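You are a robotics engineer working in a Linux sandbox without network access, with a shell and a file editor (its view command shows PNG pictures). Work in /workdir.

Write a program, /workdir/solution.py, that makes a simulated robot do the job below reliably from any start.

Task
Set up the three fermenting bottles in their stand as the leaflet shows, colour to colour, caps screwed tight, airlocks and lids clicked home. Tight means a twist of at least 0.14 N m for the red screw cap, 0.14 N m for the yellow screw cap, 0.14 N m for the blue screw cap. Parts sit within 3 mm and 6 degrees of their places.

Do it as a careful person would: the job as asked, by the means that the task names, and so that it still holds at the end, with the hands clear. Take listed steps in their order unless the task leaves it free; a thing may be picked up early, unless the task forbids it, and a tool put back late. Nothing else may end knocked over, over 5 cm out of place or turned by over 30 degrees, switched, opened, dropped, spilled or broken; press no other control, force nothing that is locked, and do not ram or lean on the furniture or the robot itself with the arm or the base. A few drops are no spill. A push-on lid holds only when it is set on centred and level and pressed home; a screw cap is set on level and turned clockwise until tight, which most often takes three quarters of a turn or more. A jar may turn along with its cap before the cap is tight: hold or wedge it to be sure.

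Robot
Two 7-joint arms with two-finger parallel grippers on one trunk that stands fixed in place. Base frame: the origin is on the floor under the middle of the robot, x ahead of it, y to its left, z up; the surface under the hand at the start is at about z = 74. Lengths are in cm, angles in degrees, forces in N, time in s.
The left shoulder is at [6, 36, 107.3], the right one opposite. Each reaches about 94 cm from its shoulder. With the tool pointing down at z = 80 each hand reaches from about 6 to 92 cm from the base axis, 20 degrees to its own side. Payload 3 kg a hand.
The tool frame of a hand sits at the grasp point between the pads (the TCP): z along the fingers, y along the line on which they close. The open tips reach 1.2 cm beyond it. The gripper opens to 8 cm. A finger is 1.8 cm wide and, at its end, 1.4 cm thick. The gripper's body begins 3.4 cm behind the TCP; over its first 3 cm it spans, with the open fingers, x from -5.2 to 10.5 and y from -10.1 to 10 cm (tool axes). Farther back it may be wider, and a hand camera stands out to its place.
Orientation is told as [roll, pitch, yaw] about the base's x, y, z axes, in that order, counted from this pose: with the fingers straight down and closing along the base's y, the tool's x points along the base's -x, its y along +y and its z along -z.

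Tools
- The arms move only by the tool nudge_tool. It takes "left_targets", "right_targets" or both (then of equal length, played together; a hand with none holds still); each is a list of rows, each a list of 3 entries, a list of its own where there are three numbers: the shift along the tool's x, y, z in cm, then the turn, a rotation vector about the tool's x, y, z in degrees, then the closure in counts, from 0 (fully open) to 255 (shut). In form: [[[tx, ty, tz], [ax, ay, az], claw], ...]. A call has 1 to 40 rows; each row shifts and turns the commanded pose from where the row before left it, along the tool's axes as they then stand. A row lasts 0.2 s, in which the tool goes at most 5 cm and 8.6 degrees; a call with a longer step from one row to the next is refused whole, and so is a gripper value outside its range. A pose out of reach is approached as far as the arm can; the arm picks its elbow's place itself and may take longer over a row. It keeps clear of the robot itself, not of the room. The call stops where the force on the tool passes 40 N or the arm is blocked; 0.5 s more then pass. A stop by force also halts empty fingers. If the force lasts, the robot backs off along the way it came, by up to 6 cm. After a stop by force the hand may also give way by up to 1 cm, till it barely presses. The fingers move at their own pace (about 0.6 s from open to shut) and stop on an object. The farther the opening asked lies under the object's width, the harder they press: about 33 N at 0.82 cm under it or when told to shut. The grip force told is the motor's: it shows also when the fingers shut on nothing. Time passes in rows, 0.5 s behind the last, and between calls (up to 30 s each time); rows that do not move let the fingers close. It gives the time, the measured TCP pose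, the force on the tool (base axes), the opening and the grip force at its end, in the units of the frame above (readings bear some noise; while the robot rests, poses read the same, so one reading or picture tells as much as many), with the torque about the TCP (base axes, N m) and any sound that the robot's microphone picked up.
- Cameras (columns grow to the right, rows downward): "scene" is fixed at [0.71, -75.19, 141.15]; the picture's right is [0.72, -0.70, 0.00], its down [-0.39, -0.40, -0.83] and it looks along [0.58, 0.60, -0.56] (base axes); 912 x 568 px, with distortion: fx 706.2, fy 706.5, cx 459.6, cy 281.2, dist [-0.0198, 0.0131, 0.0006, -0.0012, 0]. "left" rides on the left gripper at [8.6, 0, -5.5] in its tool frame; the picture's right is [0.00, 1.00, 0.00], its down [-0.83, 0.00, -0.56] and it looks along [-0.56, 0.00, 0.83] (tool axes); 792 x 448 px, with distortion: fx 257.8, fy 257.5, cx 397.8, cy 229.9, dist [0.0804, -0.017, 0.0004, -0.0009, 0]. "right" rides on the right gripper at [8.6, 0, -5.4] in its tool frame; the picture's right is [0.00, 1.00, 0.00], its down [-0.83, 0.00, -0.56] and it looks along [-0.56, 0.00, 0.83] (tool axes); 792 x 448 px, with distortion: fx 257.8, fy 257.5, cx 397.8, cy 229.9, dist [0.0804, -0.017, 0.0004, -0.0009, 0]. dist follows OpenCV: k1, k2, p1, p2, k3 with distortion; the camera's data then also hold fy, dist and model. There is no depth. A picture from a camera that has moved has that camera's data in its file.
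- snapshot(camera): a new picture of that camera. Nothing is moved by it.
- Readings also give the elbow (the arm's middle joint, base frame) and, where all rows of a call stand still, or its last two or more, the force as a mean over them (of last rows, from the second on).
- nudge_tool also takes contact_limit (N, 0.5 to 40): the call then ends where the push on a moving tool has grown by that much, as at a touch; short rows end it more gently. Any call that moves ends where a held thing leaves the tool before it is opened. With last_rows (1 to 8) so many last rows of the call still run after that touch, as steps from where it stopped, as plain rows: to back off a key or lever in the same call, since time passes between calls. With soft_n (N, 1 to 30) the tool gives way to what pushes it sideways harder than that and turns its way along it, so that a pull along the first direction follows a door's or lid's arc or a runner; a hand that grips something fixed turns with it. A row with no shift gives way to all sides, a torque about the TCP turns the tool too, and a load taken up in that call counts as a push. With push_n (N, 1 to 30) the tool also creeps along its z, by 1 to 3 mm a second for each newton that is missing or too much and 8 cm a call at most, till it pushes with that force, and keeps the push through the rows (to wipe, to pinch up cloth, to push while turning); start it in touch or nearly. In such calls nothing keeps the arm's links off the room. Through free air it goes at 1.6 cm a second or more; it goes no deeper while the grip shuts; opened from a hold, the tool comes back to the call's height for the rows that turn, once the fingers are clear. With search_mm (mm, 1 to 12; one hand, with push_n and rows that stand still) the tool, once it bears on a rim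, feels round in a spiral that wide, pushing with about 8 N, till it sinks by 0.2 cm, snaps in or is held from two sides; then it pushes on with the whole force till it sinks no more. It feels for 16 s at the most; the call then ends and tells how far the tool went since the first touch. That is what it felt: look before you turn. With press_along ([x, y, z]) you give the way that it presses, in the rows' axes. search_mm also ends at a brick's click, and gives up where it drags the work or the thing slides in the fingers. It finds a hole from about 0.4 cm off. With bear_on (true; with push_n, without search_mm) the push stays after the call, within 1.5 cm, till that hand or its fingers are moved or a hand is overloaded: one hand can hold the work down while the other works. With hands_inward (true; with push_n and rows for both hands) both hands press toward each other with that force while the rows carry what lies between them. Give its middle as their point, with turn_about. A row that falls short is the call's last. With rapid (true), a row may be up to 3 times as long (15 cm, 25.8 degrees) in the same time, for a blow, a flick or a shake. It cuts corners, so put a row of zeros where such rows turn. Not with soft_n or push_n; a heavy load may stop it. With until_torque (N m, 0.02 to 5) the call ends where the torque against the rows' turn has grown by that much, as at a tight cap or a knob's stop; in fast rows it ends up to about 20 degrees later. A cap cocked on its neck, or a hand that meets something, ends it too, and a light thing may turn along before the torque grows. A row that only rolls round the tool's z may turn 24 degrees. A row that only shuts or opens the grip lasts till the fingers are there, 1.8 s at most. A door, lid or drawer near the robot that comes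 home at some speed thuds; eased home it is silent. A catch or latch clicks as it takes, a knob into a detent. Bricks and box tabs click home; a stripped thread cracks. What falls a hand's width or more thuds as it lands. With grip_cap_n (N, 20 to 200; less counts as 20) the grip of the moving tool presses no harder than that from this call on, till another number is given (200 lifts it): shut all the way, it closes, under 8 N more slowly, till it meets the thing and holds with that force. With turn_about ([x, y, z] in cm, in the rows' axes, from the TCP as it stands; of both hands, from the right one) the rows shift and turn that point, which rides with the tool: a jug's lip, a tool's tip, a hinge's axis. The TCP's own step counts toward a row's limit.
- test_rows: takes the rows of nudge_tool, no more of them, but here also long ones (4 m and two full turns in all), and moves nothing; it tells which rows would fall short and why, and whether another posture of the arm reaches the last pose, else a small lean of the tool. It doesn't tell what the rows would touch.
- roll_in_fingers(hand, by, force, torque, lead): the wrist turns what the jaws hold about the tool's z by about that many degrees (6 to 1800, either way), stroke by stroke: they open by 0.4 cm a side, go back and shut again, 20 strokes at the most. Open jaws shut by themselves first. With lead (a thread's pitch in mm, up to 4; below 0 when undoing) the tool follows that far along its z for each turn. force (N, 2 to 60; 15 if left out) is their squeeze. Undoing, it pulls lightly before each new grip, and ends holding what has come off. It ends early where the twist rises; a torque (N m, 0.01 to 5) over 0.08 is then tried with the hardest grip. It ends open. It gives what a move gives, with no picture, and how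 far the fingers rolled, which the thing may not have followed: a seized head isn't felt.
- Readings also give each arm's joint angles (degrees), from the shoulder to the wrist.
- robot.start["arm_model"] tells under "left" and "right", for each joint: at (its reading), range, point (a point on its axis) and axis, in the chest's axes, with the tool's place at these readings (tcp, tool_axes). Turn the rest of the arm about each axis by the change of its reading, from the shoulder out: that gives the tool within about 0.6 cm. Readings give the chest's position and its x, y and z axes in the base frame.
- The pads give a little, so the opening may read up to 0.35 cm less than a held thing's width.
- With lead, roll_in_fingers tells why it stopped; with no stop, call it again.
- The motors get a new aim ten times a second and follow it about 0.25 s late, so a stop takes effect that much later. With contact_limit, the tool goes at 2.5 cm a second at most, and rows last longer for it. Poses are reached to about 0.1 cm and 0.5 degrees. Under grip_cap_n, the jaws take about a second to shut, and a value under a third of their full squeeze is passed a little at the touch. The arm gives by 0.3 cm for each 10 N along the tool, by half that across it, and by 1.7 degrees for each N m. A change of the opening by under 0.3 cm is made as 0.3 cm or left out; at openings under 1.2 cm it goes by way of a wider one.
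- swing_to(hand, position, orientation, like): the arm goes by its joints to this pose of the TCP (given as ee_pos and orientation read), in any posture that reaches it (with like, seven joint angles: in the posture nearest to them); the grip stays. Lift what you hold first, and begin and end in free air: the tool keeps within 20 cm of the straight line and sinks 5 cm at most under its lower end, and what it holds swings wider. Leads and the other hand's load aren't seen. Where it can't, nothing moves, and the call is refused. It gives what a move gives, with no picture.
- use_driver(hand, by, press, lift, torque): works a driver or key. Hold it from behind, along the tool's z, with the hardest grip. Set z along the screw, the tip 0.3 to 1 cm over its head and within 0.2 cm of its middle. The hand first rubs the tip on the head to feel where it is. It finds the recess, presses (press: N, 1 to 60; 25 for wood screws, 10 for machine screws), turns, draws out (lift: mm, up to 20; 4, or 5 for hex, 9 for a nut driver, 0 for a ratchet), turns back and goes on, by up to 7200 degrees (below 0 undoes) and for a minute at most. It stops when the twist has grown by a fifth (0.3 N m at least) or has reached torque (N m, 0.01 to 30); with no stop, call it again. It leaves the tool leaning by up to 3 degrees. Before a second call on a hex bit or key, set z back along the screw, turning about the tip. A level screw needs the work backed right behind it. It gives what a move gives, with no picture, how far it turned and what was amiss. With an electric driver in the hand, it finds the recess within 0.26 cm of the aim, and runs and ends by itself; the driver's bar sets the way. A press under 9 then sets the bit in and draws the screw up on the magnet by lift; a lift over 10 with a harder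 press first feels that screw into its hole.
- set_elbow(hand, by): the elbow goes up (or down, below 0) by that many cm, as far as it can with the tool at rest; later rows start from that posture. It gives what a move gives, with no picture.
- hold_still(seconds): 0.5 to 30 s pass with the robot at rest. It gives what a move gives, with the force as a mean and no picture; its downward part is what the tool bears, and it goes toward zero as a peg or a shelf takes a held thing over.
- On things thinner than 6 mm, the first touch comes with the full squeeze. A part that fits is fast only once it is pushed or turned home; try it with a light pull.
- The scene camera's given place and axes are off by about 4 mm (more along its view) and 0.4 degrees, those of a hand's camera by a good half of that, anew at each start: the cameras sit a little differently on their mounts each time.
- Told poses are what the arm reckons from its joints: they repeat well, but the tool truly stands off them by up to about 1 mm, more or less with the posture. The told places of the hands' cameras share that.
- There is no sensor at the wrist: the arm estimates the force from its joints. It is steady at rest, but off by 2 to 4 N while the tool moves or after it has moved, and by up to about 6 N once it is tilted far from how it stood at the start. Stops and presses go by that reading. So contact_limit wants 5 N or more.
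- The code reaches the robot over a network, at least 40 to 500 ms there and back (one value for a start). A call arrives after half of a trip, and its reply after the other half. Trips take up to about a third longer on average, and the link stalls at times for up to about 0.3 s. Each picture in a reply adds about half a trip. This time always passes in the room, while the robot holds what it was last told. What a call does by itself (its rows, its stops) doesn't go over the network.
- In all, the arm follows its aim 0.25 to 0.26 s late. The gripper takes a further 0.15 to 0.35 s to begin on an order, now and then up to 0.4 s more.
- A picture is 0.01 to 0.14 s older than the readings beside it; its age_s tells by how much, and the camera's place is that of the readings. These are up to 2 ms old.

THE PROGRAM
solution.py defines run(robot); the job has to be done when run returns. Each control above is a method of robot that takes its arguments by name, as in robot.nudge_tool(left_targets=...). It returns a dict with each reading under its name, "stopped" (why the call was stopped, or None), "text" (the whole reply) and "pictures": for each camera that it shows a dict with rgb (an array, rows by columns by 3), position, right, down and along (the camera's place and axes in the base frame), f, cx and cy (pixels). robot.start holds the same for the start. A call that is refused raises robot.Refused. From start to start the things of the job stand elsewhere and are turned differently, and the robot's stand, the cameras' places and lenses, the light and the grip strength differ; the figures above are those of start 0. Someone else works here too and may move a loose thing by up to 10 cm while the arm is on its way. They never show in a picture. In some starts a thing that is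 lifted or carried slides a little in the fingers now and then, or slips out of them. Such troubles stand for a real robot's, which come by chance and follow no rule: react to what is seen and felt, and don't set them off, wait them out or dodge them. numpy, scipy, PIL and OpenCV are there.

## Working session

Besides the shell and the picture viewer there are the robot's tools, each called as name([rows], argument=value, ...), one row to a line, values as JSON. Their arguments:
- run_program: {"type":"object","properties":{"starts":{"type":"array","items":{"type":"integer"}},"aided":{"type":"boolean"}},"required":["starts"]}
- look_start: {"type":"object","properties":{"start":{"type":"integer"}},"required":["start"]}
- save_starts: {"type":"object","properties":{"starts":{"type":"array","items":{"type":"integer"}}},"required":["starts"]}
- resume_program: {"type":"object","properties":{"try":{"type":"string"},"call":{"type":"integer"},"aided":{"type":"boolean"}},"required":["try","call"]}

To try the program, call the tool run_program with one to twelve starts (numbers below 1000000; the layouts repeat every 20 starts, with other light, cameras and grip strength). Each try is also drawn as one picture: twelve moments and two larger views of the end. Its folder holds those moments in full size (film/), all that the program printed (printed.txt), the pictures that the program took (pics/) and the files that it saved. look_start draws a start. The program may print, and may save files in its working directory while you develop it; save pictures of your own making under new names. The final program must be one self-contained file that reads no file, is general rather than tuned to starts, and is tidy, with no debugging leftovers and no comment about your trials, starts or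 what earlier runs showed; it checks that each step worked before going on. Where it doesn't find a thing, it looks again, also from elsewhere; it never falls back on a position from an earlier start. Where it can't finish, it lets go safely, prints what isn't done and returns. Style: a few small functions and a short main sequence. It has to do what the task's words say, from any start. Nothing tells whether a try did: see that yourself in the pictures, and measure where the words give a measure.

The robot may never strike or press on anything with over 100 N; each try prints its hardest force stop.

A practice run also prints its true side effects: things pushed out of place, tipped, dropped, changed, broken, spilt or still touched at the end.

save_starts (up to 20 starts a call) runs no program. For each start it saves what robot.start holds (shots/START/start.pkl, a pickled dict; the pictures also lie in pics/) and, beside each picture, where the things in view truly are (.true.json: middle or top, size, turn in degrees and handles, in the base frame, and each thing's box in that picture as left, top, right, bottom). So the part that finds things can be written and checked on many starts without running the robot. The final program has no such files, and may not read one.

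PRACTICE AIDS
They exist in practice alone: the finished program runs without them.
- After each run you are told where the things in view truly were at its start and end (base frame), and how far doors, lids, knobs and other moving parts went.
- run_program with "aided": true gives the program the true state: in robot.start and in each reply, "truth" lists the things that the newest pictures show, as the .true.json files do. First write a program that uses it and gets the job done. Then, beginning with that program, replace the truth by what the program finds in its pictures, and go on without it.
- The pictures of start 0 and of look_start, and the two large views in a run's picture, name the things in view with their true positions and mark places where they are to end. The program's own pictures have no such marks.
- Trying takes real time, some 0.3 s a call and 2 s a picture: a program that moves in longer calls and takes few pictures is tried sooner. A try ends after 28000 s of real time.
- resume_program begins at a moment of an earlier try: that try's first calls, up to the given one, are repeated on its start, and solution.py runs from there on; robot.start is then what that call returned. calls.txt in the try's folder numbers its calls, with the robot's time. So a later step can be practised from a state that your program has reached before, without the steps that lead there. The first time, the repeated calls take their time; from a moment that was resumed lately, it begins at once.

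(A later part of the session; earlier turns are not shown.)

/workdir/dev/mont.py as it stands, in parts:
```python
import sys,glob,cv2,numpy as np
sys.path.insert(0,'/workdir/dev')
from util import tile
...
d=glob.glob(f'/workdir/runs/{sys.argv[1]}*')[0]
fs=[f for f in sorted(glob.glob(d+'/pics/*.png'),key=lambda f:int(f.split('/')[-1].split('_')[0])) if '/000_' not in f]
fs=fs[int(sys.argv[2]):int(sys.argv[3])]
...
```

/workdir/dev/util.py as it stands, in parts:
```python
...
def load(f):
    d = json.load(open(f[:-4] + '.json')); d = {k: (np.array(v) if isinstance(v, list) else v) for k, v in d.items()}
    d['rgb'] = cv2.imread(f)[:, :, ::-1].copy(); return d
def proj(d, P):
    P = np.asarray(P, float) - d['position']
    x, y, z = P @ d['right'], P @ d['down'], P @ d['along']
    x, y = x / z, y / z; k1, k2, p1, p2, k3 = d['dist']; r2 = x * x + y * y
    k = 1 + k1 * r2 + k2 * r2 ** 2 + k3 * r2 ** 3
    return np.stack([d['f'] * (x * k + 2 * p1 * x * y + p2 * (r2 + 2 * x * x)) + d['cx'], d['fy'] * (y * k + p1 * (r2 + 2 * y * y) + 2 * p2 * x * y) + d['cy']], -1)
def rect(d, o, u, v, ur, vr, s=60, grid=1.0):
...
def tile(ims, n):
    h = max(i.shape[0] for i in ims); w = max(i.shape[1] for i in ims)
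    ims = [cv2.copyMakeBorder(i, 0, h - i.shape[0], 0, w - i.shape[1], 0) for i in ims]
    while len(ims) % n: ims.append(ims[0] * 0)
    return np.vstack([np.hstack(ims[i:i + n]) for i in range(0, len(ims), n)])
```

View /tmp/b.png

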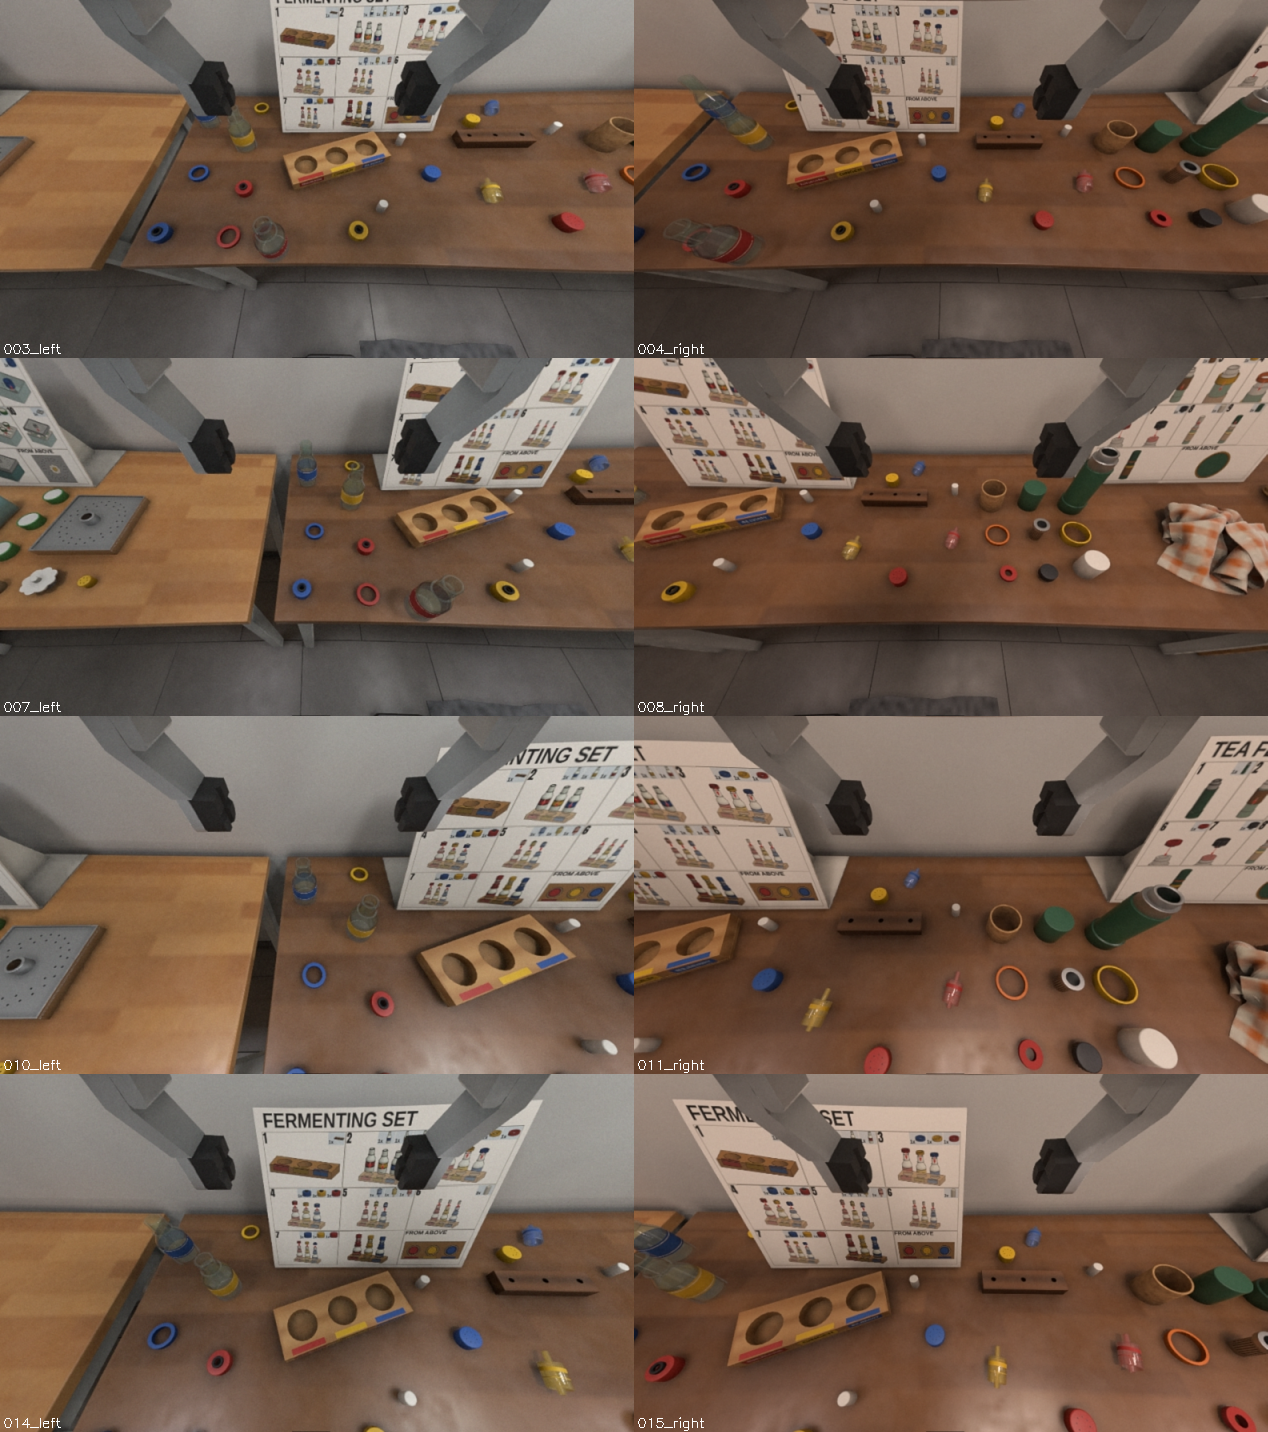

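View /tmp/a.png

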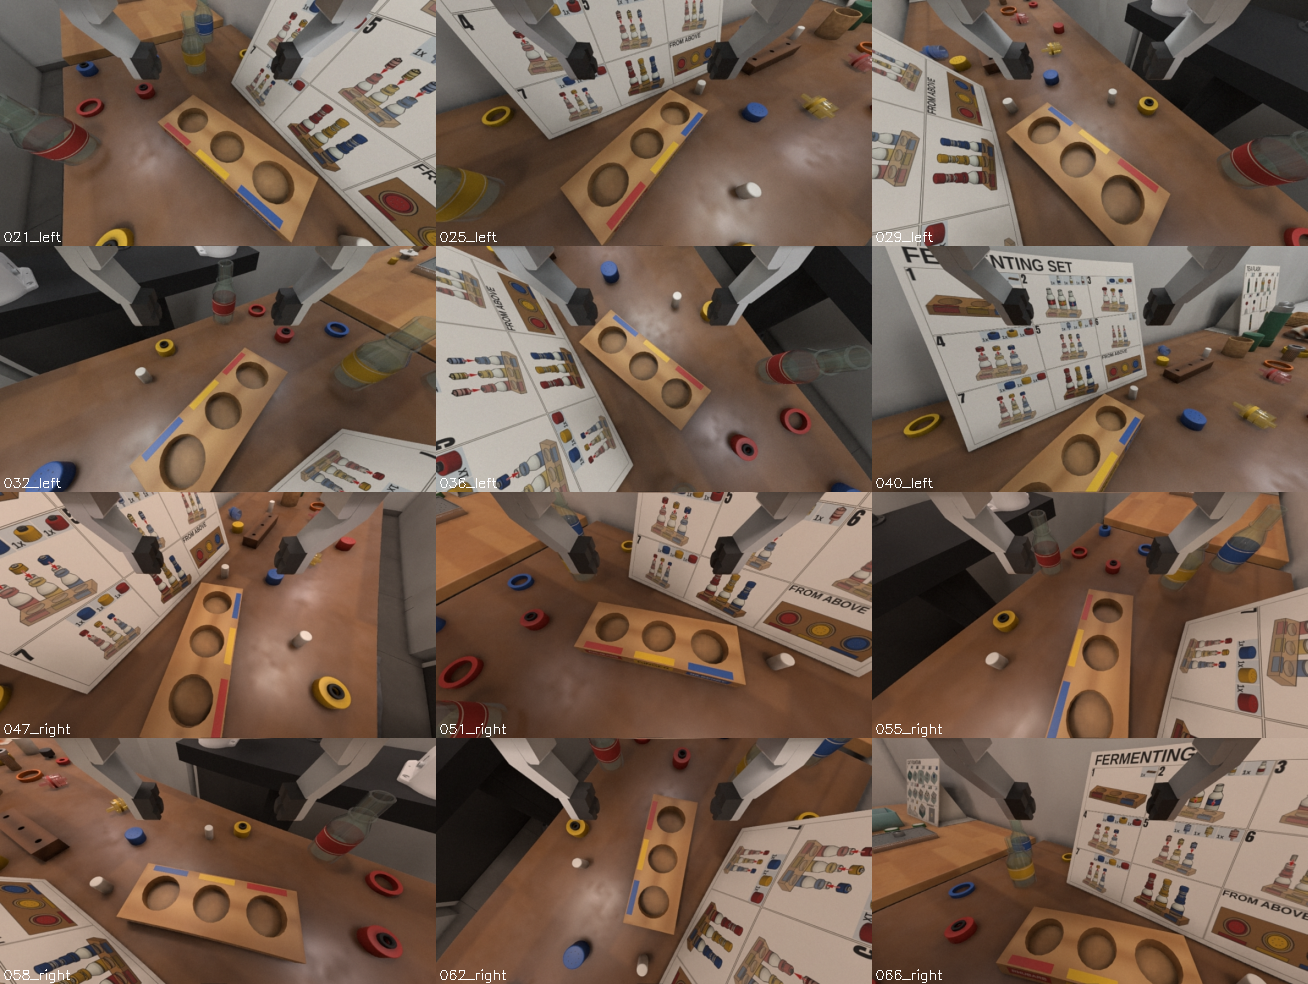

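```bash
cd /workdir && cat dev/base.py dev/e7.py | diff - solution.py && echo same
```

```text
same
```

run_program(starts=[30,31,32,33,34,35,36,37,38,39], aided=true)

```text
start 30: the program ran to its end; ended at 74 s after 56 calls; force stops 0; side effects: none; picture: runs/014_start30/film.png
truly, at the start (base frame, cm): bottle stand middle [61.3, 4.3, 75.5], turned -177.0 degrees; red brew bottle middle [82.3, 30.7, 80.3], turned 63.0 degrees; red neck ring middle [71.1, 33.7, 74.5], turned 73.0 degrees; airlock bell middle [55.0, -12.8, 75.5], turned -44.0 degrees; yellow brew bottle middle [68.3, 19.3, 80.3], turned 84.0 degrees; yellow neck ring middle [59.9, 21.0, 74.5], turned -54.0 degrees; airlock bell middle [52.7, -7.1, 75.5], turned 41.0 degrees; blue brew bottle middle [50.7, 24.5, 80.3], turned 106.0 degrees; blue neck ring middle [64.2, 40.4, 74.5], turned -166.0 degrees; airlock bell middle [47.5, -19.0, 75.5], turned -95.0 degrees; red screw cap middle [63.7, 28.4, 75.1], turned -100.0 degrees; red airlock middle [47.0, -25.5, 75.5], turned 144.0 degrees; red vented lid middle [60.1, -34.5, 75.0], turned -178.0 degrees; yellow screw cap middle [55.7, 13.9, 75.1], turned 14.0 degrees; yellow airlock middle [63.6, -44.9, 75.5], turned 86.0 degrees; yellow vented lid middle [79.1, -42.3, 75.0], turned 109.0 degrees
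truly, at the end (base frame, cm): bottle stand middle [61.3, 4.3, 75.5], turned -177.0 degrees; red brew bottle middle [82.3, 30.7, 80.3], turned 63.0 degrees; red neck ring middle [71.1, 33.7, 74.5], turned 73.0 degrees; airlock bell middle [55.0, -12.8, 75.5], turned -44.0 degrees; yellow brew bottle middle [68.3, 19.3, 80.3], turned 84.0 degrees; yellow neck ring middle [59.9, 21.0, 74.5], turned -54.0 degrees; airlock bell middle [52.7, -7.1, 75.5], turned 41.0 degrees; blue brew bottle middle [50.7, 24.5, 80.3], turned 106.0 degrees; blue neck ring middle [64.2, 40.4, 74.5], turned -166.0 degrees; airlock bell middle [47.5, -19.0, 75.5], turned -95.0 degrees; red screw cap middle [63.7, 28.4, 75.1], turned -100.0 degrees; red airlock middle [47.0, -25.5, 75.5], turned 144.0 degrees; red vented lid middle [60.1, -34.5, 75.0], turned -178.0 degrees; yellow screw cap middle [55.7, 13.9, 75.1], turned 14.0 degrees; yellow airlock middle [63.6, -44.9, 75.5], turned 86.0 degrees; yellow vented lid middle [79.1, -42.3, 75.0], turned 109.0 degrees

start 31: the program ran to its end; ended at 94 s after 56 calls; force stops 0; side effects: none; picture: runs/014_start31/film.png
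truly, at the start (base frame, cm): bottle stand middle [60.7, -3.9, 75.5], turned -140.0 degrees; red brew bottle middle [52.6, 15.5, 80.3], turned -178.0 degrees; red neck ring middle [74.7, 42.9, 74.5], turned 20.0 degrees; airlock bell middle [53.4, -26.7, 75.5], turned 44.0 degrees; yellow brew bottle middle [58.9, 40.1, 80.3], turned 103.0 degrees; yellow neck ring middle [60.6, 14.3, 74.5], turned 60.0 degrees; airlock bell middle [50.2, -20.1, 75.5], turned -78.0 degrees; blue brew bottle middle [84.7, 35.7, 80.3], turned -26.0 degrees; blue neck ring middle [70.1, 20.5, 74.5], turned -146.0 degrees; airlock bell middle [72.1, -18.7, 75.5], turned -15.0 degrees; red screw cap middle [53.0, 27.9, 75.1], turned 179.0 degrees; red airlock middle [53.1, -39.2, 75.5], turned -156.0 degrees; red vented lid middle [63.6, -35.9, 75.0], turned -61.0 degrees; yellow screw cap middle [48.6, 37.3, 75.1], turned -65.0 degrees; yellow airlock middle [51.7, -32.0, 75.5], turned -176.0 degrees; yellow vented lid middle [65.3, -19.5, 75.0], turned 27.0 degrees
truly, at the end (base frame, cm): bottle stand middle [60.7, -3.9, 75.5], turned -140.0 degrees; red brew bottle middle [52.6, 15.5, 80.3], turned -178.0 degrees; red neck ring middle [74.7, 42.9, 74.5], turned 20.0 degrees; airlock bell middle [53.4, -26.7, 75.5], turned 44.0 degrees; yellow brew bottle middle [58.9, 40.1, 80.3], turned 103.0 degrees; yellow neck ring middle [60.6, 14.3, 74.5], turned 60.0 degrees; airlock bell middle [50.2, -20.1, 75.5], turned -78.0 degrees; blue brew bottle middle [84.7, 35.7, 80.3], turned -26.0 degrees; blue neck ring middle [70.1, 20.5, 74.5], turned -146.0 degrees; airlock bell middle [72.1, -18.7, 75.5], turned -15.0 degrees; red screw cap middle [53.0, 27.9, 75.1], turned 179.0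 degrees; red airlock middle [53.1, -39.2, 75.5], turned -156.0 degrees; red vented lid middle [63.6, -35.9, 75.0], turned -61.0 degrees; yellow screw cap middle [48.6, 37.3, 75.1], turned -65.0 degrees; yellow airlock middle [51.7, -32.0, 75.5], turned -176.0 degrees; yellow vented lid middle [65.3, -19.5, 75.0], turned 27.0 degrees

start 32: the program ran to its end; ended at 74 s after 56 calls; force stops 0; side effects: none; picture: runs/014_start32/film.png
truly, at the start (base frame, cm): bottle stand middle [52.9, -2.9, 75.5], turned -175.0 degrees; red brew bottle middle [58.0, 8.7, 80.3], turned 81.0 degrees; red neck ring middle [43.6, 42.2, 74.5], turned 104.0 degrees; airlock bell middle [53.5, -25.6, 75.5], turned 166.0 degrees; yellow brew bottle middle [64.6, 33.4, 80.3], turned -70.0 degrees; yellow neck ring middle [42.9, 34.0, 74.5], turned -102.0 degrees; airlock bell middle [44.9, -35.1, 75.5], turned -50.0 degrees; blue brew bottle middle [62.0, 23.9, 80.3], turned 162.0 degrees; blue neck ring middle [48.5, 20.1, 74.5], turned 3.0 degrees; airlock bell middle [49.8, -37.2, 75.5], turned 140.0 degrees; red screw cap middle [65.4, 13.8, 75.1], turned 76.0 degrees; red airlock middle [79.9, -40.3, 75.5], turned -159.0 degrees; red vented lid middle [47.7, -12.9, 75.0], turned -159.0 degrees; yellow screw cap middle [54.3, 34.4, 75.1], turned -167.0 degrees; yellow airlock middle [57.7, -47.2, 75.5], turned -173.0 degrees; yellow vented lid middle [76.9, -33.5, 75.0], turned 177.0 degrees
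truly, at the end (base frame, cm): bottle stand middle [52.9, -2.9, 75.5], turned -175.0 degrees; red brew bottle middle [58.0, 8.7, 80.3], turned 81.0 degrees; red neck ring middle [43.6, 42.2, 74.5], turned 104.0 degrees; airlock bell middle [53.5, -25.6, 75.5], turned 166.0 degrees; yellow brew bottle middle [64.6, 33.4, 80.3], turned -70.0 degrees; yellow neck ring middle [42.9, 34.0, 74.5], turned -102.0 degrees; airlock bell middle [44.9, -35.1, 75.5], turned -50.0 degrees; blue brew bottle middle [62.0, 23.9, 80.3], turned 162.0 degrees; blue neck ring middle [48.5, 20.1, 74.5], turned 3.0 degrees; airlock bell middle [49.8, -37.2, 75.5], turned 140.0 degrees; red screw cap middle [65.4, 13.8, 75.1], turned 76.0 degrees; red airlock middle [79.9, -40.3, 75.5], turned -159.0 degrees; red vented lid middle [47.7, -12.9, 75.0], turned -159.0 degrees; yellow screw cap middle [54.3, 34.4, 75.1], turned -167.0 degrees; yellow airlock middle [57.7, -47.2, 75.5], turned -173.0 degrees; yellow vented lid middle [76.9, -33.5, 75.0], turned 177.0 degrees

start 33: the program ran to its end; ended at 72 s after 56 calls; force stops 0; side effects: none; picture: runs/014_start33/film.png
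truly, at the start (base frame, cm): bottle stand middle [46.3, -12.4, 75.5], turned -36.0 degrees; red brew bottle middle [47.6, 22.6, 80.3], turned 94.0 degrees; red neck ring middle [48.7, 35.3, 74.5], turned 89.0 degrees; airlock bell middle [70.3, -47.7, 75.5], turned -9.0 degrees; yellow brew bottle middle [64.9, 36.6, 80.3], turned -164.0 degrees; yellow neck ring middle [56.5, 10.8, 74.5], turned 134.0 degrees; airlock bell middle [54.2, -33.2, 75.5], turned -129.0 degrees; blue brew bottle middle [68.5, 21.7, 80.3], turned 49.0 degrees; blue neck ring middle [58.9, 20.3, 74.5], turned -99.0 degrees; airlock bell middle [62.5, -5.9, 75.5], turned 74.0 degrees; red screw cap middle [50.9, 29.0, 75.1], turned -89.0 degrees; red airlock middle [57.5, -42.5, 75.5], turned 66.0 degrees; red vented lid middle [47.9, -33.7, 75.0], turned -83.0 degrees; yellow screw cap middle [38.7, 15.8, 75.1], turned 106.0 degrees; yellow airlock middle [49.7, -45.3, 75.5], turned 42.0 degrees; yellow vented lid middle [43.4, -27.5, 75.0], turned 152.0 degrees
truly, at the end (base frame, cm): bottle stand middle [46.3, -12.4, 75.5], turned -36.0 degrees; red brew bottle middle [47.6, 22.6, 80.3], turned 94.0 degrees; airlock bell middle [70.3, -47.7, 75.5], turned -9.0 degrees; yellow brew bottle middle [64.9, 36.6, 80.3], turned -164.0 degrees; yellow neck ring middle [56.5, 10.8, 74.5], turned 134.0 degrees; airlock bell middle [54.2, -33.2, 75.5], turned -129.0 degrees; blue brew bottle middle [68.5, 21.7, 80.3], turned 49.0 degrees; blue neck ring middle [58.9, 20.3, 74.5], turned -99.0 degrees; airlock bell middle [62.5, -5.9, 75.5], turned 74.0 degrees; red airlock middle [57.5, -42.5, 75.5], turned 66.0 degrees; red vented lid middle [47.9, -33.7, 75.0], turned -83.0 degrees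; yellow screw cap middle [38.7, 15.8, 75.1], turned 106.0 degrees; yellow airlock middle [49.7, -45.3, 75.5], turned 42.0 degrees; yellow vented lid middle [43.4, -27.5, 75.0], turned 152.0 degrees; blue airlock middle [72.2, -32.9, 75.5], turned 156.0 degrees; blue vented lid middle [37.3, -44.1, 75.0], turned -84.0 degrees

start 34: the program ran to its end; ended at 76 s after 56 calls; force stops 0; side effects: none; picture: runs/014_start34/film.png
truly, at the start (base frame, cm): bottle stand middle [49.6, -11.4, 75.5], turned 102.0 degrees; red brew bottle middle [58.0, 16.3, 80.3], turned 165.0 degrees; red neck ring middle [39.0, 11.0, 74.5], turned -156.0 degrees; airlock bell middle [45.0, -29.1, 75.5], turned 24.0 degrees; yellow brew bottle middle [36.7, 28.8, 80.3], turned -178.0 degrees; yellow neck ring middle [36.6, -19.9, 74.5], turned 35.0 degrees; airlock bell middle [69.6, -36.2, 75.5], turned 96.0 degrees; blue brew bottle middle [71.5, 23.8, 80.3], turned -56.0 degrees; blue neck ring middle [51.2, 7.7, 74.5], turned -116.0 degrees; airlock bell middle [43.9, -49.6, 75.5], turned 129.0 degrees; red screw cap middle [60.7, 3.0, 75.1], turned -88.0 degrees; red airlock middle [49.7, -44.0, 75.5], turned -2.0 degrees; red vented lid middle [39.1, -55.8, 75.0], turned -157.0 degrees; yellow screw cap middle [36.4, -8.5, 75.1], turned -81.0 degrees; yellow airlock middle [54.6, -36.6, 75.5], turned 151.0 degrees; yellow vented lid middle [38.7, -39.5, 75.0], turned 51.0 degrees
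truly, at the end (base frame, cm): bottle stand middle [49.6, -11.4, 75.5], turned 102.0 degrees; red brew bottle middle [58.0, 16.3, 80.3], turned 165.0 degrees; red neck ring middle [39.0, 11.0, 74.5], turned -156.0 degrees; airlock bell middle [45.0, -29.1, 75.5], turned 24.0 degrees; yellow brew bottle middle [36.7, 28.8, 80.3], turned -178.0 degrees; yellow neck ring middle [36.6, -19.9, 74.5], turned 35.0 degrees; airlock bell middle [69.6, -36.2, 75.5], turned 96.0 degrees; blue brew bottle middle [71.5, 23.8, 80.3], turned -56.0 degrees; blue neck ring middle [51.2, 7.7, 74.5], turned -116.0 degrees; airlock bell middle [43.9, -49.6, 75.5], turned 129.0 degrees; red screw cap middle [60.7, 3.0, 75.1], turned -88.0 degrees; red airlock middle [49.7, -44.0, 75.5], turned -2.0 degrees; red vented lid middle [39.1, -55.8, 75.0], turned -157.0 degrees; yellow screw cap middle [36.4, -8.5, 75.1], turned -81.0 degrees; yellow airlock middle [54.6, -36.6, 75.5], turned 151.0 degrees; yellow vented lid middle [38.7, -39.5, 75.0], turned 51.0 degrees

start 35: the program ran to its end; ended at 76 s after 56 calls; force stops 0; side effects: none; picture: runs/014_start35/film.png
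truly, at the start (base frame, cm): bottle stand middle [57.3, -11.7, 75.5], turned -86.0 degrees; red brew bottle middle [75.3, 19.6, 80.3], turned -98.0 degrees; red neck ring middle [55.2, 16.4, 74.5], turned -58.0 degrees; airlock bell middle [60.1, -34.2, 75.5], turned 51.0 degrees; yellow brew bottle middle [67.9, 28.7, 80.3], turned 151.0 degrees; yellow neck ring middle [44.1, 29.9, 74.5], turned -179.0 degrees; airlock bell middle [47.5, -41.9, 75.5], turned 77.0 degrees; blue brew bottle middle [52.3, 7.8, 80.3], turned -96.0 degrees; blue neck ring middle [44.7, 11.4, 74.5], turned -65.0 degrees; airlock bell middle [76.5, -46.1, 75.5], turned -42.0 degrees; red screw cap middle [58.1, 29.4, 75.1], turned 104.0 degrees; red airlock middle [54.9, -47.9, 75.5], turned -160.0 degrees; red vented lid middle [67.7, -11.6, 75.0], turned 174.0 degrees; yellow screw cap middle [77.5, 28.2, 75.1], turned 89.0 degrees; yellow airlock middle [74.2, -37.6, 75.5], turned 114.0 degrees; yellow vented lid middle [67.5, -30.6, 75.0], turned -146.0 degrees
truly, at the end (base frame, cm): bottle stand middle [57.3, -11.7, 75.5], turned -86.0 degrees; red brew bottle middle [75.3, 19.6, 80.3], turned -98.0 degrees; red neck ring middle [55.2, 16.4, 74.5], turned -58.0 degrees; airlock bell middle [60.1, -34.2, 75.5], turned 51.0 degrees; yellow brew bottle middle [67.9, 28.7, 80.3], turned 151.0 degrees; yellow neck ring middle [44.1, 29.9, 74.5], turned -179.0 degrees; airlock bell middle [47.5, -41.9, 75.5], turned 77.0 degrees; blue brew bottle middle [52.3, 7.8, 80.3], turned -96.0 degrees; blue neck ring middle [44.7, 11.4, 74.5], turned -65.0 degrees; airlock bell middle [76.5, -46.1, 75.5], turned -42.0 degrees; red screw cap middle [58.1, 29.4, 75.1], turned 104.0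 degrees; red airlock middle [54.9, -47.9, 75.5], turned -160.0 degrees; red vented lid middle [67.7, -11.6, 75.0], turned 174.0 degrees; yellow screw cap middle [77.5, 28.2, 75.1], turned 89.0 degrees; yellow airlock middle [74.2, -37.6, 75.5], turned 114.0 degrees; yellow vented lid middle [67.5, -30.6, 75.0], turned -146.0 degrees

start 36: the program ran to its end; ended at 97 s after 56 calls; force stops 0; side effects: none; picture: runs/014_start36/film.png
truly, at the start (base frame, cm): bottle stand middle [58.0, 2.9, 75.5], turned -89.0 degrees; red brew bottle middle [74.9, 44.7, 80.3], turned -65.0 degrees; red neck ring middle [42.1, 42.8, 74.5], turned 175.0 degrees; airlock bell middle [54.6, -20.4, 75.5], turned 71.0 degrees; yellow brew bottle middle [58.4, 36.5, 80.3], turned 147.0 degrees; yellow neck ring middle [67.5, 4.2, 74.5], turned 161.0 degrees; airlock bell middle [42.7, -2.6, 75.5], turned 82.0 degrees; blue brew bottle middle [45.9, 8.3, 80.3], turned 76.0 degrees; blue neck ring middle [77.0, 30.8, 74.5], turned 135.0 degrees; airlock bell middle [48.7, -26.8, 75.5], turned 124.0 degrees; red screw cap middle [48.2, -3.3, 75.1], turned -135.0 degrees; red airlock middle [75.4, -25.2, 75.5], turned 75.0 degrees; red vented lid middle [53.7, -36.5, 75.0], turned 142.0 degrees; yellow screw cap middle [65.0, 23.2, 75.1], turned 123.0 degrees; yellow airlock middle [46.3, -17.9, 75.5], turned -70.0 degrees; yellow vented lid middle [66.2, -17.1, 75.0], turned 117.0 degrees
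truly, at the end (base frame, cm): bottle stand middle [58.0, 2.9, 75.5], turned -89.0 degrees; red brew bottle middle [74.9, 44.7, 80.3], turned -65.0 degrees; red neck ring middle [42.1, 42.8, 74.5], turned 175.0 degrees; airlock bell middle [54.6, -20.4, 75.5], turned 71.0 degrees; yellow brew bottle middle [58.4, 36.5, 80.3], turned 147.0 degrees; yellow neck ring middle [67.5, 4.2, 74.5], turned 161.0 degrees; airlock bell middle [42.7, -2.6, 75.5], turned 82.0 degrees; blue brew bottle middle [45.9, 8.3, 80.3], turned 76.0 degrees; blue neck ring middle [77.0, 30.8, 74.5], turned 135.0 degrees; airlock bell middle [48.7, -26.8, 75.5], turned 124.0 degrees; red screw cap middle [48.2, -3.3, 75.1], turned -135.0 degrees; red airlock middle [75.4, -25.2, 75.5], turned 75.0 degrees; red vented lid middle [53.7, -36.5, 75.0], turned 142.0 degrees; yellow screw cap middle [65.0, 23.2, 75.1], turned 123.0 degrees; yellow airlock middle [46.3, -17.9, 75.5], turned -70.0 degrees; yellow vented lid middle [66.2, -17.1, 75.0], turned 117.0 degrees

start 37: the program ran to its end; ended at 75 s after 56 calls; force stops 0; side effects: none; picture: runs/014_start37/film.png
truly, at the start (base frame, cm): bottle stand middle [46.7, -20.2, 75.5], turned -91.0 degrees; red brew bottle middle [63.0, 7.8, 80.3], turned -140.0 degrees; red neck ring middle [33.5, -12.3, 74.5], turned 122.0 degrees; airlock bell middle [56.0, -32.9, 75.5], turned -111.0 degrees; yellow brew bottle middle [67.9, 20.7, 80.3], turned -6.0 degrees; yellow neck ring middle [56.1, -26.7, 74.5], turned 115.0 degrees; airlock bell middle [50.4, -55.6, 75.5], turned -15.0 degrees; blue brew bottle middle [40.1, 3.4, 80.3], turned -1.0 degrees; blue neck ring middle [53.9, 0.8, 74.5], turned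 29.0 degrees; airlock bell middle [50.6, -48.0, 75.5], turned 153.0 degrees; red screw cap middle [54.9, 10.7, 75.1], turned 143.0 degrees; red airlock middle [48.1, -41.5, 75.5], turned -116.0 degrees; red vented lid middle [37.5, -19.9, 75.0], turned 123.0 degrees; yellow screw cap middle [49.2, 18.9, 75.1], turned -53.0 degrees; yellow airlock middle [66.5, -67.3, 75.5], turned 23.0 degrees; yellow vented lid middle [32.7, -60.3, 75.0], turned -26.0 degrees
truly, at the end (base frame, cm): bottle stand middle [46.7, -20.2, 75.5], turned -91.0 degrees; red brew bottle middle [63.0, 7.8, 80.3], turned -140.0 degrees; red neck ring middle [33.5, -12.3, 74.5], turned 122.0 degrees; airlock bell middle [56.0, -32.9, 75.5], turned -111.0 degrees; yellow brew bottle middle [67.9, 20.7, 80.3], turned -6.0 degrees; yellow neck ring middle [56.1, -26.7, 74.5], turned 115.0 degrees; airlock bell middle [50.4, -55.6, 75.5], turned -15.0 degrees; blue brew bottle middle [40.1, 3.4, 80.3], turned -1.0 degrees; blue neck ring middle [53.9, 0.8, 74.5], turned 29.0 degrees; airlock bell middle [50.6, -48.0, 75.5], turned 153.0 degrees; red screw cap middle [54.9, 10.7, 75.1], turned 143.0 degrees; red airlock middle [48.1, -41.5, 75.5], turned -116.0 degrees; red vented lid middle [37.5, -19.9, 75.0], turned 123.0 degrees; yellow screw cap middle [49.2, 18.9, 75.1], turned -53.0 degrees; yellow airlock middle [66.5, -67.3, 75.5], turned 23.0 degrees; yellow vented lid middle [32.7, -60.3, 75.0], turned -26.0 degrees

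start 38: the program ran to its end; ended at 103 s after 56 calls; force stops 0; side effects: none; picture: runs/014_start38/film.png
truly, at the start (base frame, cm): bottle stand middle [55.7, 5.4, 75.5], turned -89.0 degrees; red brew bottle middle [71.9, 27.5, 80.3], turned 10.0 degrees; red neck ring middle [65.3, 12.1, 74.5], turned -77.0 degrees; airlock bell middle [73.6, -44.4, 75.5], turned -30.0 degrees; yellow brew bottle middle [43.3, 38.3, 80.3], turned -55.0 degrees; yellow neck ring middle [44.6, 29.6, 74.5], turned -33.0 degrees; airlock bell middle [68.0, -22.2, 75.5], turned 166.0 degrees; blue brew bottle middle [67.5, 39.8, 80.3], turned -179.0 degrees; blue neck ring middle [57.3, 39.6, 74.5], turned 158.0 degrees; airlock bell middle [42.4, -6.5, 75.5], turned 85.0 degrees; red screw cap middle [42.9, 8.9, 75.1], turned -79.0 degrees; red airlock middle [75.7, -28.6, 75.5], turned 85.0 degrees; red vented lid middle [52.7, -48.2, 75.0], turned -73.0 degrees; yellow screw cap middle [57.4, 32.0, 75.1], turned 45.0 degrees; yellow airlock middle [44.3, -17.3, 75.5], turned 113.0 degrees; yellow vented lid middle [55.1, -15.1, 75.0], turned 60.0 degrees
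truly, at the end (base frame, cm): bottle stand middle [55.7, 5.4, 75.5], turned -89.0 degrees; red brew bottle middle [71.9, 27.5, 80.3], turned 10.0 degrees; red neck ring middle [65.3, 12.1, 74.5], turned -77.0 degrees; airlock bell middle [73.6, -44.4, 75.5], turned -30.0 degrees; yellow brew bottle middle [43.3, 38.3, 80.3], turned -55.0 degrees; yellow neck ring middle [44.6, 29.6, 74.5], turned -33.0 degrees; airlock bell middle [68.0, -22.2, 75.5], turned 166.0 degrees; blue neck ring middle [57.3, 39.6, 74.5], turned 158.0 degrees; airlock bell middle [42.4, -6.5, 75.5], turned 85.0 degrees; red screw cap middle [42.9, 8.9, 75.1], turned -79.0 degrees; red airlock middle [75.7, -28.6, 75.5], turned 85.0 degrees; red vented lid middle [52.7, -48.2, 75.0], turned -73.0 degrees; yellow screw cap middle [57.4, 32.0, 75.1], turned 45.0 degrees; yellow airlock middle [44.3, -17.3, 75.5], turned 113.0 degrees; yellow vented lid middle [55.1, -15.1, 75.0], turned 60.0 degrees; blue screw cap middle [64.5, 33.0, 75.1], turned -15.0 degrees

start 39: the program ran to its end; ended at 74 s after 56 calls; force stops 0; side effects: none; picture: runs/014_start39/film.png
truly, at the start (base frame, cm): bottle stand middle [50.4, -4.4, 75.5], turned -178.0 degrees; red brew bottle middle [52.1, 16.7, 80.3], turned -106.0 degrees; red neck ring middle [35.2, 22.8, 74.5], turned 114.0 degrees; airlock bell middle [52.6, -16.3, 75.5], turned 127.0 degrees; yellow brew bottle middle [65.8, 19.7, 80.3], turned -144.0 degrees; yellow neck ring middle [62.1, 8.7, 74.5], turned -136.0 degrees; airlock bell middle [43.9, -21.9, 75.5], turned -141.0 degrees; blue brew bottle middle [43.4, 22.2, 80.3], turned 77.0 degrees; blue neck ring middle [50.9, 28.1, 74.5], turned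 9.0 degrees; airlock bell middle [60.2, -32.2, 75.5], turned -127.0 degrees; red screw cap middle [74.2, 11.9, 75.1], turned 133.0 degrees; red airlock middle [57.6, -22.6, 75.5], turned -3.0 degrees; red vented lid middle [49.6, -28.4, 75.0], turned 72.0 degrees; yellow screw cap middle [45.5, 8.6, 75.1], turned 133.0 degrees; yellow airlock middle [53.5, -38.0, 75.5], turned -63.0 degrees; yellow vented lid middle [46.6, -45.0, 75.0], turned -71.0 degrees
truly, at the end (base frame, cm): bottle stand middle [50.4, -4.4, 75.5], turned -178.0 degrees; red brew bottle middle [52.1, 16.7, 80.3], turned -106.0 degrees; red neck ring middle [35.2, 22.8, 74.5], turned 114.0 degrees; airlock bell middle [52.6, -16.3, 75.5], turned 127.0 degrees; yellow brew bottle middle [65.8, 19.7, 80.3], turned -144.0 degrees; yellow neck ring middle [62.1, 8.7, 74.5], turned -136.0 degrees; airlock bell middle [43.9, -21.9, 75.5], turned -141.0 degrees; blue brew bottle middle [43.4, 22.2, 80.3], turned 77.0 degrees; blue neck ring middle [50.9, 28.1, 74.5], turned 9.0 degrees; airlock bell middle [60.2, -32.2, 75.5], turned -127.0 degrees; red screw cap middle [74.2, 11.9, 75.1], turned 133.0 degrees; red airlock middle [57.6, -22.6, 75.5], turned -3.0 degrees; red vented lid middle [49.6, -28.4, 75.0], turned 72.0 degrees; yellow screw cap middle [45.5, 8.6, 75.1], turned 133.0 degrees; yellow airlock middle [53.5, -38.0, 75.5], turned -63.0 degrees; yellow vented lid middle [46.6, -45.0, 75.0], turned -71.0 degrees
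```

```bash
cd /workdir && ls runs
```

```text
002_start1
003_start0
004_start0
005_start0
006_start0
007_start0
008_start0
009_start0
010_start0
011_start0
012_start5
013_start20
013_start21
013_start22
013_start23
013_start24
013_start25
013_start26
013_start27
013_start28
013_start29
014_start30
014_start31
014_start32
014_start33
014_start34
014_start35
014_start36
014_start37
014_start38
014_start39
```

```bash
cd /workdir && cat > dev/data.py <<'EOF'
import sys,glob,pickle,numpy as np,cv2,json
sys.path.insert(0,'/workdir/dev')
from util import *
np.set_printoptions(precision=2, suppress=True, linewidth=200)
def rundir(s): return glob.glob(f'/workdir/runs/01[34]_start{s}')[0]
def dataset(s):
    d=rundir(s); data=pickle.load(open(d+'/data.pkl','rb'))
    fs=[f for f in sorted(glob.glob(d+'/pics/*.png'),key=lambda f:int(f.split('/')[-1].split('_')[0])) if '/000_' not in f]
    assert len(fs)==len(data)
    truth=[]
    for f,e in zip(fs,data):
        e['pic']={k:(np.array(v) if isinstance(v,(list,tuple)) else v) for k,v in e['pic'].items()}
        e['pic']['rgb']=cv2.imread(f)[:,:,::-1].copy()
        for t in e['truth']:
            if not any(u['name']==t['name'] and np.linalg.norm(np.subtract(u['centre'],t['centre']))<1 for u in truth): truth.append(t)
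    return data,truth
if __name__=='__main__':
    for s in range(20,40):
        data,truth=dataset(s)
        names=[t['name'] for t in truth]
        print(s,len(truth),[n for n in ('blue screw cap','blue airlock','blue vented lid') if n not in names], [n for n in names if not any(k in n for k in('bottle','ring','cap','airlock','lid'))])
    print(data[0]['pic'].keys(), truth[0])
EOF
python dev/data.py; python - <<'EOF'
import pickle
s=pickle.load(open('/workdir/shots/0/start.pkl','rb'))
print(s.keys()); print({k:(v if k!='rgb' else v.shape) for k,v in s['pictures']['left'].items()}); print(s['arm_model']['left'])
EOF
```

```text
20 16 ['blue screw cap', 'blue airlock', 'blue vented lid'] []
21 16 ['blue screw cap', 'blue airlock', 'blue vented lid'] []
22 16 ['blue screw cap', 'blue airlock', 'blue vented lid'] []
23 16 ['blue screw cap', 'blue airlock', 'blue vented lid'] []
24 16 ['blue screw cap', 'blue airlock', 'blue vented lid'] []
25 16 ['blue screw cap', 'blue airlock', 'blue vented lid'] []
26 16 ['blue screw cap', 'blue airlock', 'blue vented lid'] []
27 16 ['blue screw cap', 'blue airlock', 'blue vented lid'] []
28 16 ['blue screw cap', 'blue airlock', 'blue vented lid'] []
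29 16 ['blue screw cap', 'blue airlock', 'blue vented lid'] []
30 17 ['blue airlock', 'blue vented lid'] []
31 16 ['blue screw cap', 'blue airlock', 'blue vented lid'] []
32 16 ['blue screw cap', 'blue airlock', 'blue vented lid'] []
33 16 ['blue screw cap', 'blue airlock', 'blue vented lid'] []
34 16 ['blue screw cap', 'blue airlock', 'blue vented lid'] []
35 16 ['blue screw cap', 'blue airlock', 'blue vented lid'] []
36 16 ['blue screw cap', 'blue airlock', 'blue vented lid'] []
37 16 ['blue screw cap', 'blue airlock', 'blue vented lid'] []
38 16 ['blue screw cap', 'blue airlock', 'blue vented lid'] []
39 16 ['blue screw cap', 'blue airlock', 'blue vented lid'] []
dict_keys(['position', 'right', 'down', 'along', 'f', 'cx', 'cy', 'fy', 'dist', 'model', 'age_s', 'rgb']) {'name': 'bottle stand', 'centre': [50.4, -4.4, 75.5], 'size': [25.0, 9.0, 3.0], 'yaw': -178.0, 'tilt': 0, 'foot_top_z': [74.0, 77.0]}
dict_keys(['stopped', 'text', 'time_s', 'left_ee_pos', 'left_orientation', 'left_wrist_force', 'left_ft_torque', 'left_opening', 'left_gripper_force', 'left_joint angles', 'left_elbow', 'right_ee_pos', 'right_orientation', 'right_wrist_force', 'right_ft_torque', 'right_opening', 'right_gripper_force', 'right_joint angles', 'right_elbow', 'chest position', 'chest axes', 'pictures', 'arm_model'])
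{'position': array([ 39.62,  25.19, 106.06]), 'right': array([ 5.e-04,  1.e+00, -1.e-04]), 'down': array([ 8.264e-01, -3.000e-04,  5.632e-01]), 'along': array([ 5.632e-01, -3.000e-04, -8.264e-01]), 'f': 257.8, 'cx': 397.8, 'cy': 229.9, 'fy': 257.5, 'dist': array([ 0.0804, -0.017 ,  0.0004, -0.0009,  0.    ]), 'model': 'radial', 'age_s': 0.024, 'rgb': (448, 792, 3)}
{'at': [7.53, -14.24, 6.7, 144.53, 2.13, 49.66, 12.65], 'range': [[-164.0, 164.0], [-99.0, 99.0], [-164.0, 164.0], [6.0, 174.0], [-164.0, 164.0], [-33.0, 179.0], [-209.0, 119.0]], 'point': [[6.0, 36.0, 0.0], [6.0, 36.0, 0.0], [-1.71, 37.02, 30.63], [6.04, 35.02, 32.64], [39.73, 27.15, 14.06], [39.73, 27.15, 14.06], [48.32, 25.23, 3.35]], 'axis': [[0.0, 0.0, -1.0], [0.1311, 0.9914, 0.0], [0.2439, -0.0322, -0.9693], [0.2423, 0.9698, 0.0287], [-0.7435, 0.1666, 0.6477], [0.219, 0.9757, 0.0004], [0.0004, -0.0005, 1.0]], 'slides': [False, False, False, False, False, False, False], 'tcp': [48.31, 25.24, -6.65], 'tool_axes': [[-1.0, 0.0, 0.0004], [0.0, 1.0, 0.0005], [-0.0004, 0.0005, -1.0]]}
```

```bash
cd /workdir && cat > dev/t1.py <<'EOF'
from data import *
import matplotlib
EOF
python -c "import matplotlib; print(matplotlib.__version__)"; cat > dev/t1.py <<'EOF'
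from data import *
# colours of known surfaces in all runs
def px(pic,P):
    uv=proj(pic,P); uv=np.round(uv).astype(int).reshape(-1,2)
    if (np.atleast_2d(P)-pic['position']).dot(pic['along']).min()<1 or uv.min()<3 or uv[:,0].max()>788 or uv[:,1].max()>444: return None
    return np.median(pic['rgb'][uv[:,1],uv[:,0]],0)
for s in range(20,40):
    data,truth=dataset(s)
    for arm in('left','right'):
        out={}
        for e in data:
            if e['arm']!=arm or e['tag']!='survey': continue
            pic=e['pic']; im=pic['rgb']
            out.setdefault('fing',[]).append(np.median(np.concatenate([im[400:440,150:200].reshape(-1,3),im[400:440,600:650].reshape(-1,3)]),0))
            g=np.array([[x,y,74] for x in range(45,75,3) for y in range(-30,20,3)]);uv=proj(pic,g);ok=(uv[:,0]>0)&(uv[:,0]<790)&(uv[:,1]>0)&(uv[:,1]<300)
            uv=uv[ok].astype(int); out.setdefault('table',[]).append(np.median(im[uv[:,1],uv[:,0]],0))
            for t in truth:
                c=np.array(t['centre'])
                if 'lid' in t['name']: v=px(pic,c+[[.8,0,1],[-.8,0,1],[0,.8,1],[0,-.8,1]]); k=t['name'][0]+'lid'
                elif t['name']=='blue neck ring': v=px(pic,c+[[1.9,0,.5],[-1.9,0,.5],[0,1.9,.5],[0,-1.9,.5]]); k='bring'
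                elif 'stand' in t['name']:
                    a=np.radians(t['yaw']);u=np.array([np.cos(a),np.sin(a),0]);w=np.array([-u[1],u[0],0]);v=px(pic,[c+[0,0,1.5]+i*u+3*w for i in(-4,4,11,-11)]);k='stand'
                elif 'bell' in t['name']: v=px(pic,c+[[0,0,1.55]]);k='bell'
                else: continue
                if v is not None: out.setdefault(k,[]).append(v)
        print(s,arm[0],' '.join(f"{k}:{','.join('%d'%x for x in np.median(v,0))}" for k,v in sorted(out.items())))
EOF
python dev/t1.py
```

```text
20 l bell:211,206,198 bring:63,70,105 fing:101,100,98 rlid:173,66,63 stand:160,116,76 table:108,81,62 ylid:210,171,51
20 r bell:197,175,159 bring:56,65,99 fing:94,84,77 rlid:152,55,49 stand:148,98,57 table:98,62,41 ylid:194,142,35
21 l bell:220,208,190 bring:55,75,119 fing:110,105,98 rlid:168,65,58 stand:184,135,84 table:116,81,57 ylid:228,179,60
21 r bell:207,203,191 bring:63,83,130 fing:97,94,89 rlid:144,52,47 stand:160,120,76 table:102,74,52 ylid:192,153,49
22 l bell:242,231,215 bring:76,99,147 fing:122,116,109 rlid:202,68,59 stand:194,141,89 table:130,90,65 ylid:240,190,61
22 r bell:183,162,146 bring:95,79,76 fing:115,106,99 rlid:174,58,49 stand:177,128,80 table:117,77,52 ylid:219,167,51
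23 l bell:223,205,178 bring:69,82,114 fing:107,98,83 rlid:164,60,51 stand:168,118,70 table:109,73,47 ylid:211,160,39
23 r bell:212,217,201 bring:60,89,136 fing:102,105,96 rlid:144,59,53 stand:165,128,77 table:107,81,53 ylid:213,180,57
24 l bell:234,225,209 bring:72,87,129 fing:109,103,95 rlid:179,77,70 stand:175,127,77 table:120,84,59 ylid:174,135,65
24 r bell:223,201,182 bring:77,81,112 fing:110,99,89 rlid:160,60,53 stand:169,115,67 table:114,73,49 ylid:194,144,46
25 l bell:147,121,98 bring:64,73,104 fing:111,102,91 rlid:173,64,55 stand:187,140,95 table:102,73,52
25 r bell:239,221,198 bring:60,76,112 fing:124,109,95 rlid:154,50,41 stand:189,132,78 table:106,73,51 ylid:246,193,80
26 l bell:201,191,166 bring:63,62,71 fing:98,94,82 rlid:164,59,50 stand:157,112,64 table:102,73,48 ylid:205,161,40
26 r bell:194,180,156 bring:49,58,69 fing:88,83,71 rlid:144,54,46 stand:157,112,63 table:94,64,42 ylid:198,153,39
27 l bell:223,207,184 bring:63,69,94 fing:108,100,88 rlid:118,80,54 stand:193,136,81 table:114,80,56 ylid:229,175,57
27 r bell:215,206,182 bring:70,75,60 fing:95,90,79 rlid:155,57,48 stand:156,112,65 table:93,66,42 ylid:197,154,46
28 l bell:196,181,163 bring:57,62,83 fing:87,81,73 rlid:147,50,43 stand:139,96,57 table:93,64,44 ylid:175,134,47
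28 r bell:196,177,155 bring:30,42,67 fing:93,84,74 rlid:158,57,49 stand:149,101,57 table:94,61,39 ylid:176,130,36
29 l bell:213,204,187 bring:58,66,92 fing:102,99,92 rlid:142,53,48 stand:164,118,71 table:108,77,55 ylid:196,154,42
29 r bell:230,212,196 bring:61,74,113 fing:109,102,96 rlid:148,50,44 stand:174,120,76 table:114,78,54 ylid:223,168,49
30 l bell:90,71,53 bring:56,48,41 fing:88,84,75 rlid:110,42,34 stand:141,105,62 table:85,60,40 ylid:129,97,32
30 r bell:198,188,169 bring:57,76,113 fing:88,85,77 rlid:158,54,46 stand:153,109,63 table:97,68,45 ylid:187,145,35
31 l bell:189,179,162 bring:58,63,81 fing:85,81,74 rlid:148,52,46 stand:145,100,61 table:90,64,44 ylid:178,137,39
31 r bell:200,194,179 bring:64,62,75 fing:93,92,85 rlid:152,51,44 stand:151,111,67 table:97,69,47 ylid:187,148,37
32 l bell:192,187,176 bring:56,75,120 fing:111,110,105 rlid:139,53,49 stand:157,119,76 table:101,75,55 ylid:202,166,46
32 r bell:197,204,195 bring:49,64,75 fing:97,101,96 rlid:140,55,50 stand:152,120,76 table:95,73,53 ylid:190,162,43
33 l bell:217,203,183 bring:73,69,86 fing:107,97,84 rlid:178,69,61 stand:162,115,69 table:115,83,60 ylid:225,176,62
33 r bell:190,176,158 bring:59,73,108 fing:105,95,84 rlid:136,49,42 stand:137,93,55 table:101,68,47 ylid:185,139,42
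34 l bell:196,179,161 bring:54,62,92 fing:84,75,67 stand:132,89,55 table:89,59,41 ylid:147,112,56
34 r bell:199,178,166 bring:60,64,96 fing:101,91,85 rlid:177,74,68 stand:146,98,62 table:100,66,47 ylid:204,153,58
35 l bell:206,192,173 bring:56,55,69 fing:94,86,77 rlid:144,48,40 stand:151,102,64 table:92,62,44 ylid:204,154,37
35 r bell:184,167,147 bring:29,36,54 fing:90,81,72 rlid:135,41,33 stand:147,101,58 table:87,57,36 ylid:181,134,32
36 l bell:203,197,186 bring:43,61,100 fing:101,99,95 rlid:168,72,67 stand:177,133,84 table:108,81,60 ylid:207,166,50
36 r bell:164,159,150 bring:72,68,79 fing:87,86,83 rlid:131,48,44 stand:131,96,60 table:81,58,40 ylid:162,128,33
37 l bell:215,213,202 bring:61,71,105 fing:93,92,88 rlid:190,102,96 stand:161,122,81 table:106,82,65 ylid:106,78,50
37 r bell:202,193,178 bring:57,65,92 fing:101,94,87 rlid:153,61,57 stand:137,97,62 table:98,70,51 ylid:220,177,82
38 l bell:198,188,169 bring:61,74,109 fing:102,96,86 rlid:149,54,44 stand:161,115,71 table:108,77,53 ylid:215,166,47
38 r bell:206,193,176 bring:30,43,72 fing:104,98,90 rlid:171,70,63 stand:157,111,67 table:101,70,47 ylid:201,155,41
39 l bell:222,201,186 bring:60,72,104 fing:106,98,94 rlid:177,67,60 stand:161,112,70 table:110,79,56 ylid:243,188,64
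39 r bell:207,191,178 bring:58,73,114 fing:104,96,90 rlid:147,50,45 stand:160,111,68 table:108,73,51 ylid:193,145,45Traceback (most recent call last):
  File "<string>", line 1, in <module>
    import matplotlib; print(matplotlib.__version__)
    ^^^^^^^^^^^^^^^^^
ModuleNotFoundError: No module named 'matplotlib'
```

```bash
cd /workdir && cat > dev/t2.py <<'EOF'
from data import *
ims=[]
for s,k in((21,15),(33,10),(36,17)):
    data,truth=dataset(s)
    t=truth[0];c=np.array(t['centre'])+[0,0,1.5];a=np.radians(t['yaw']);u=np.array([np.cos(a),np.sin(a),0]);w=np.array([-u[1],u[0],0])
    ims.append(rect(data[k]['pic'],c,u,w,(-14,14),(-6,6),40,1.0))
cv2.imwrite('/tmp/a.png',tile(ims,1))
EOF
python dev/t2.py
```

```text
(no output)
```

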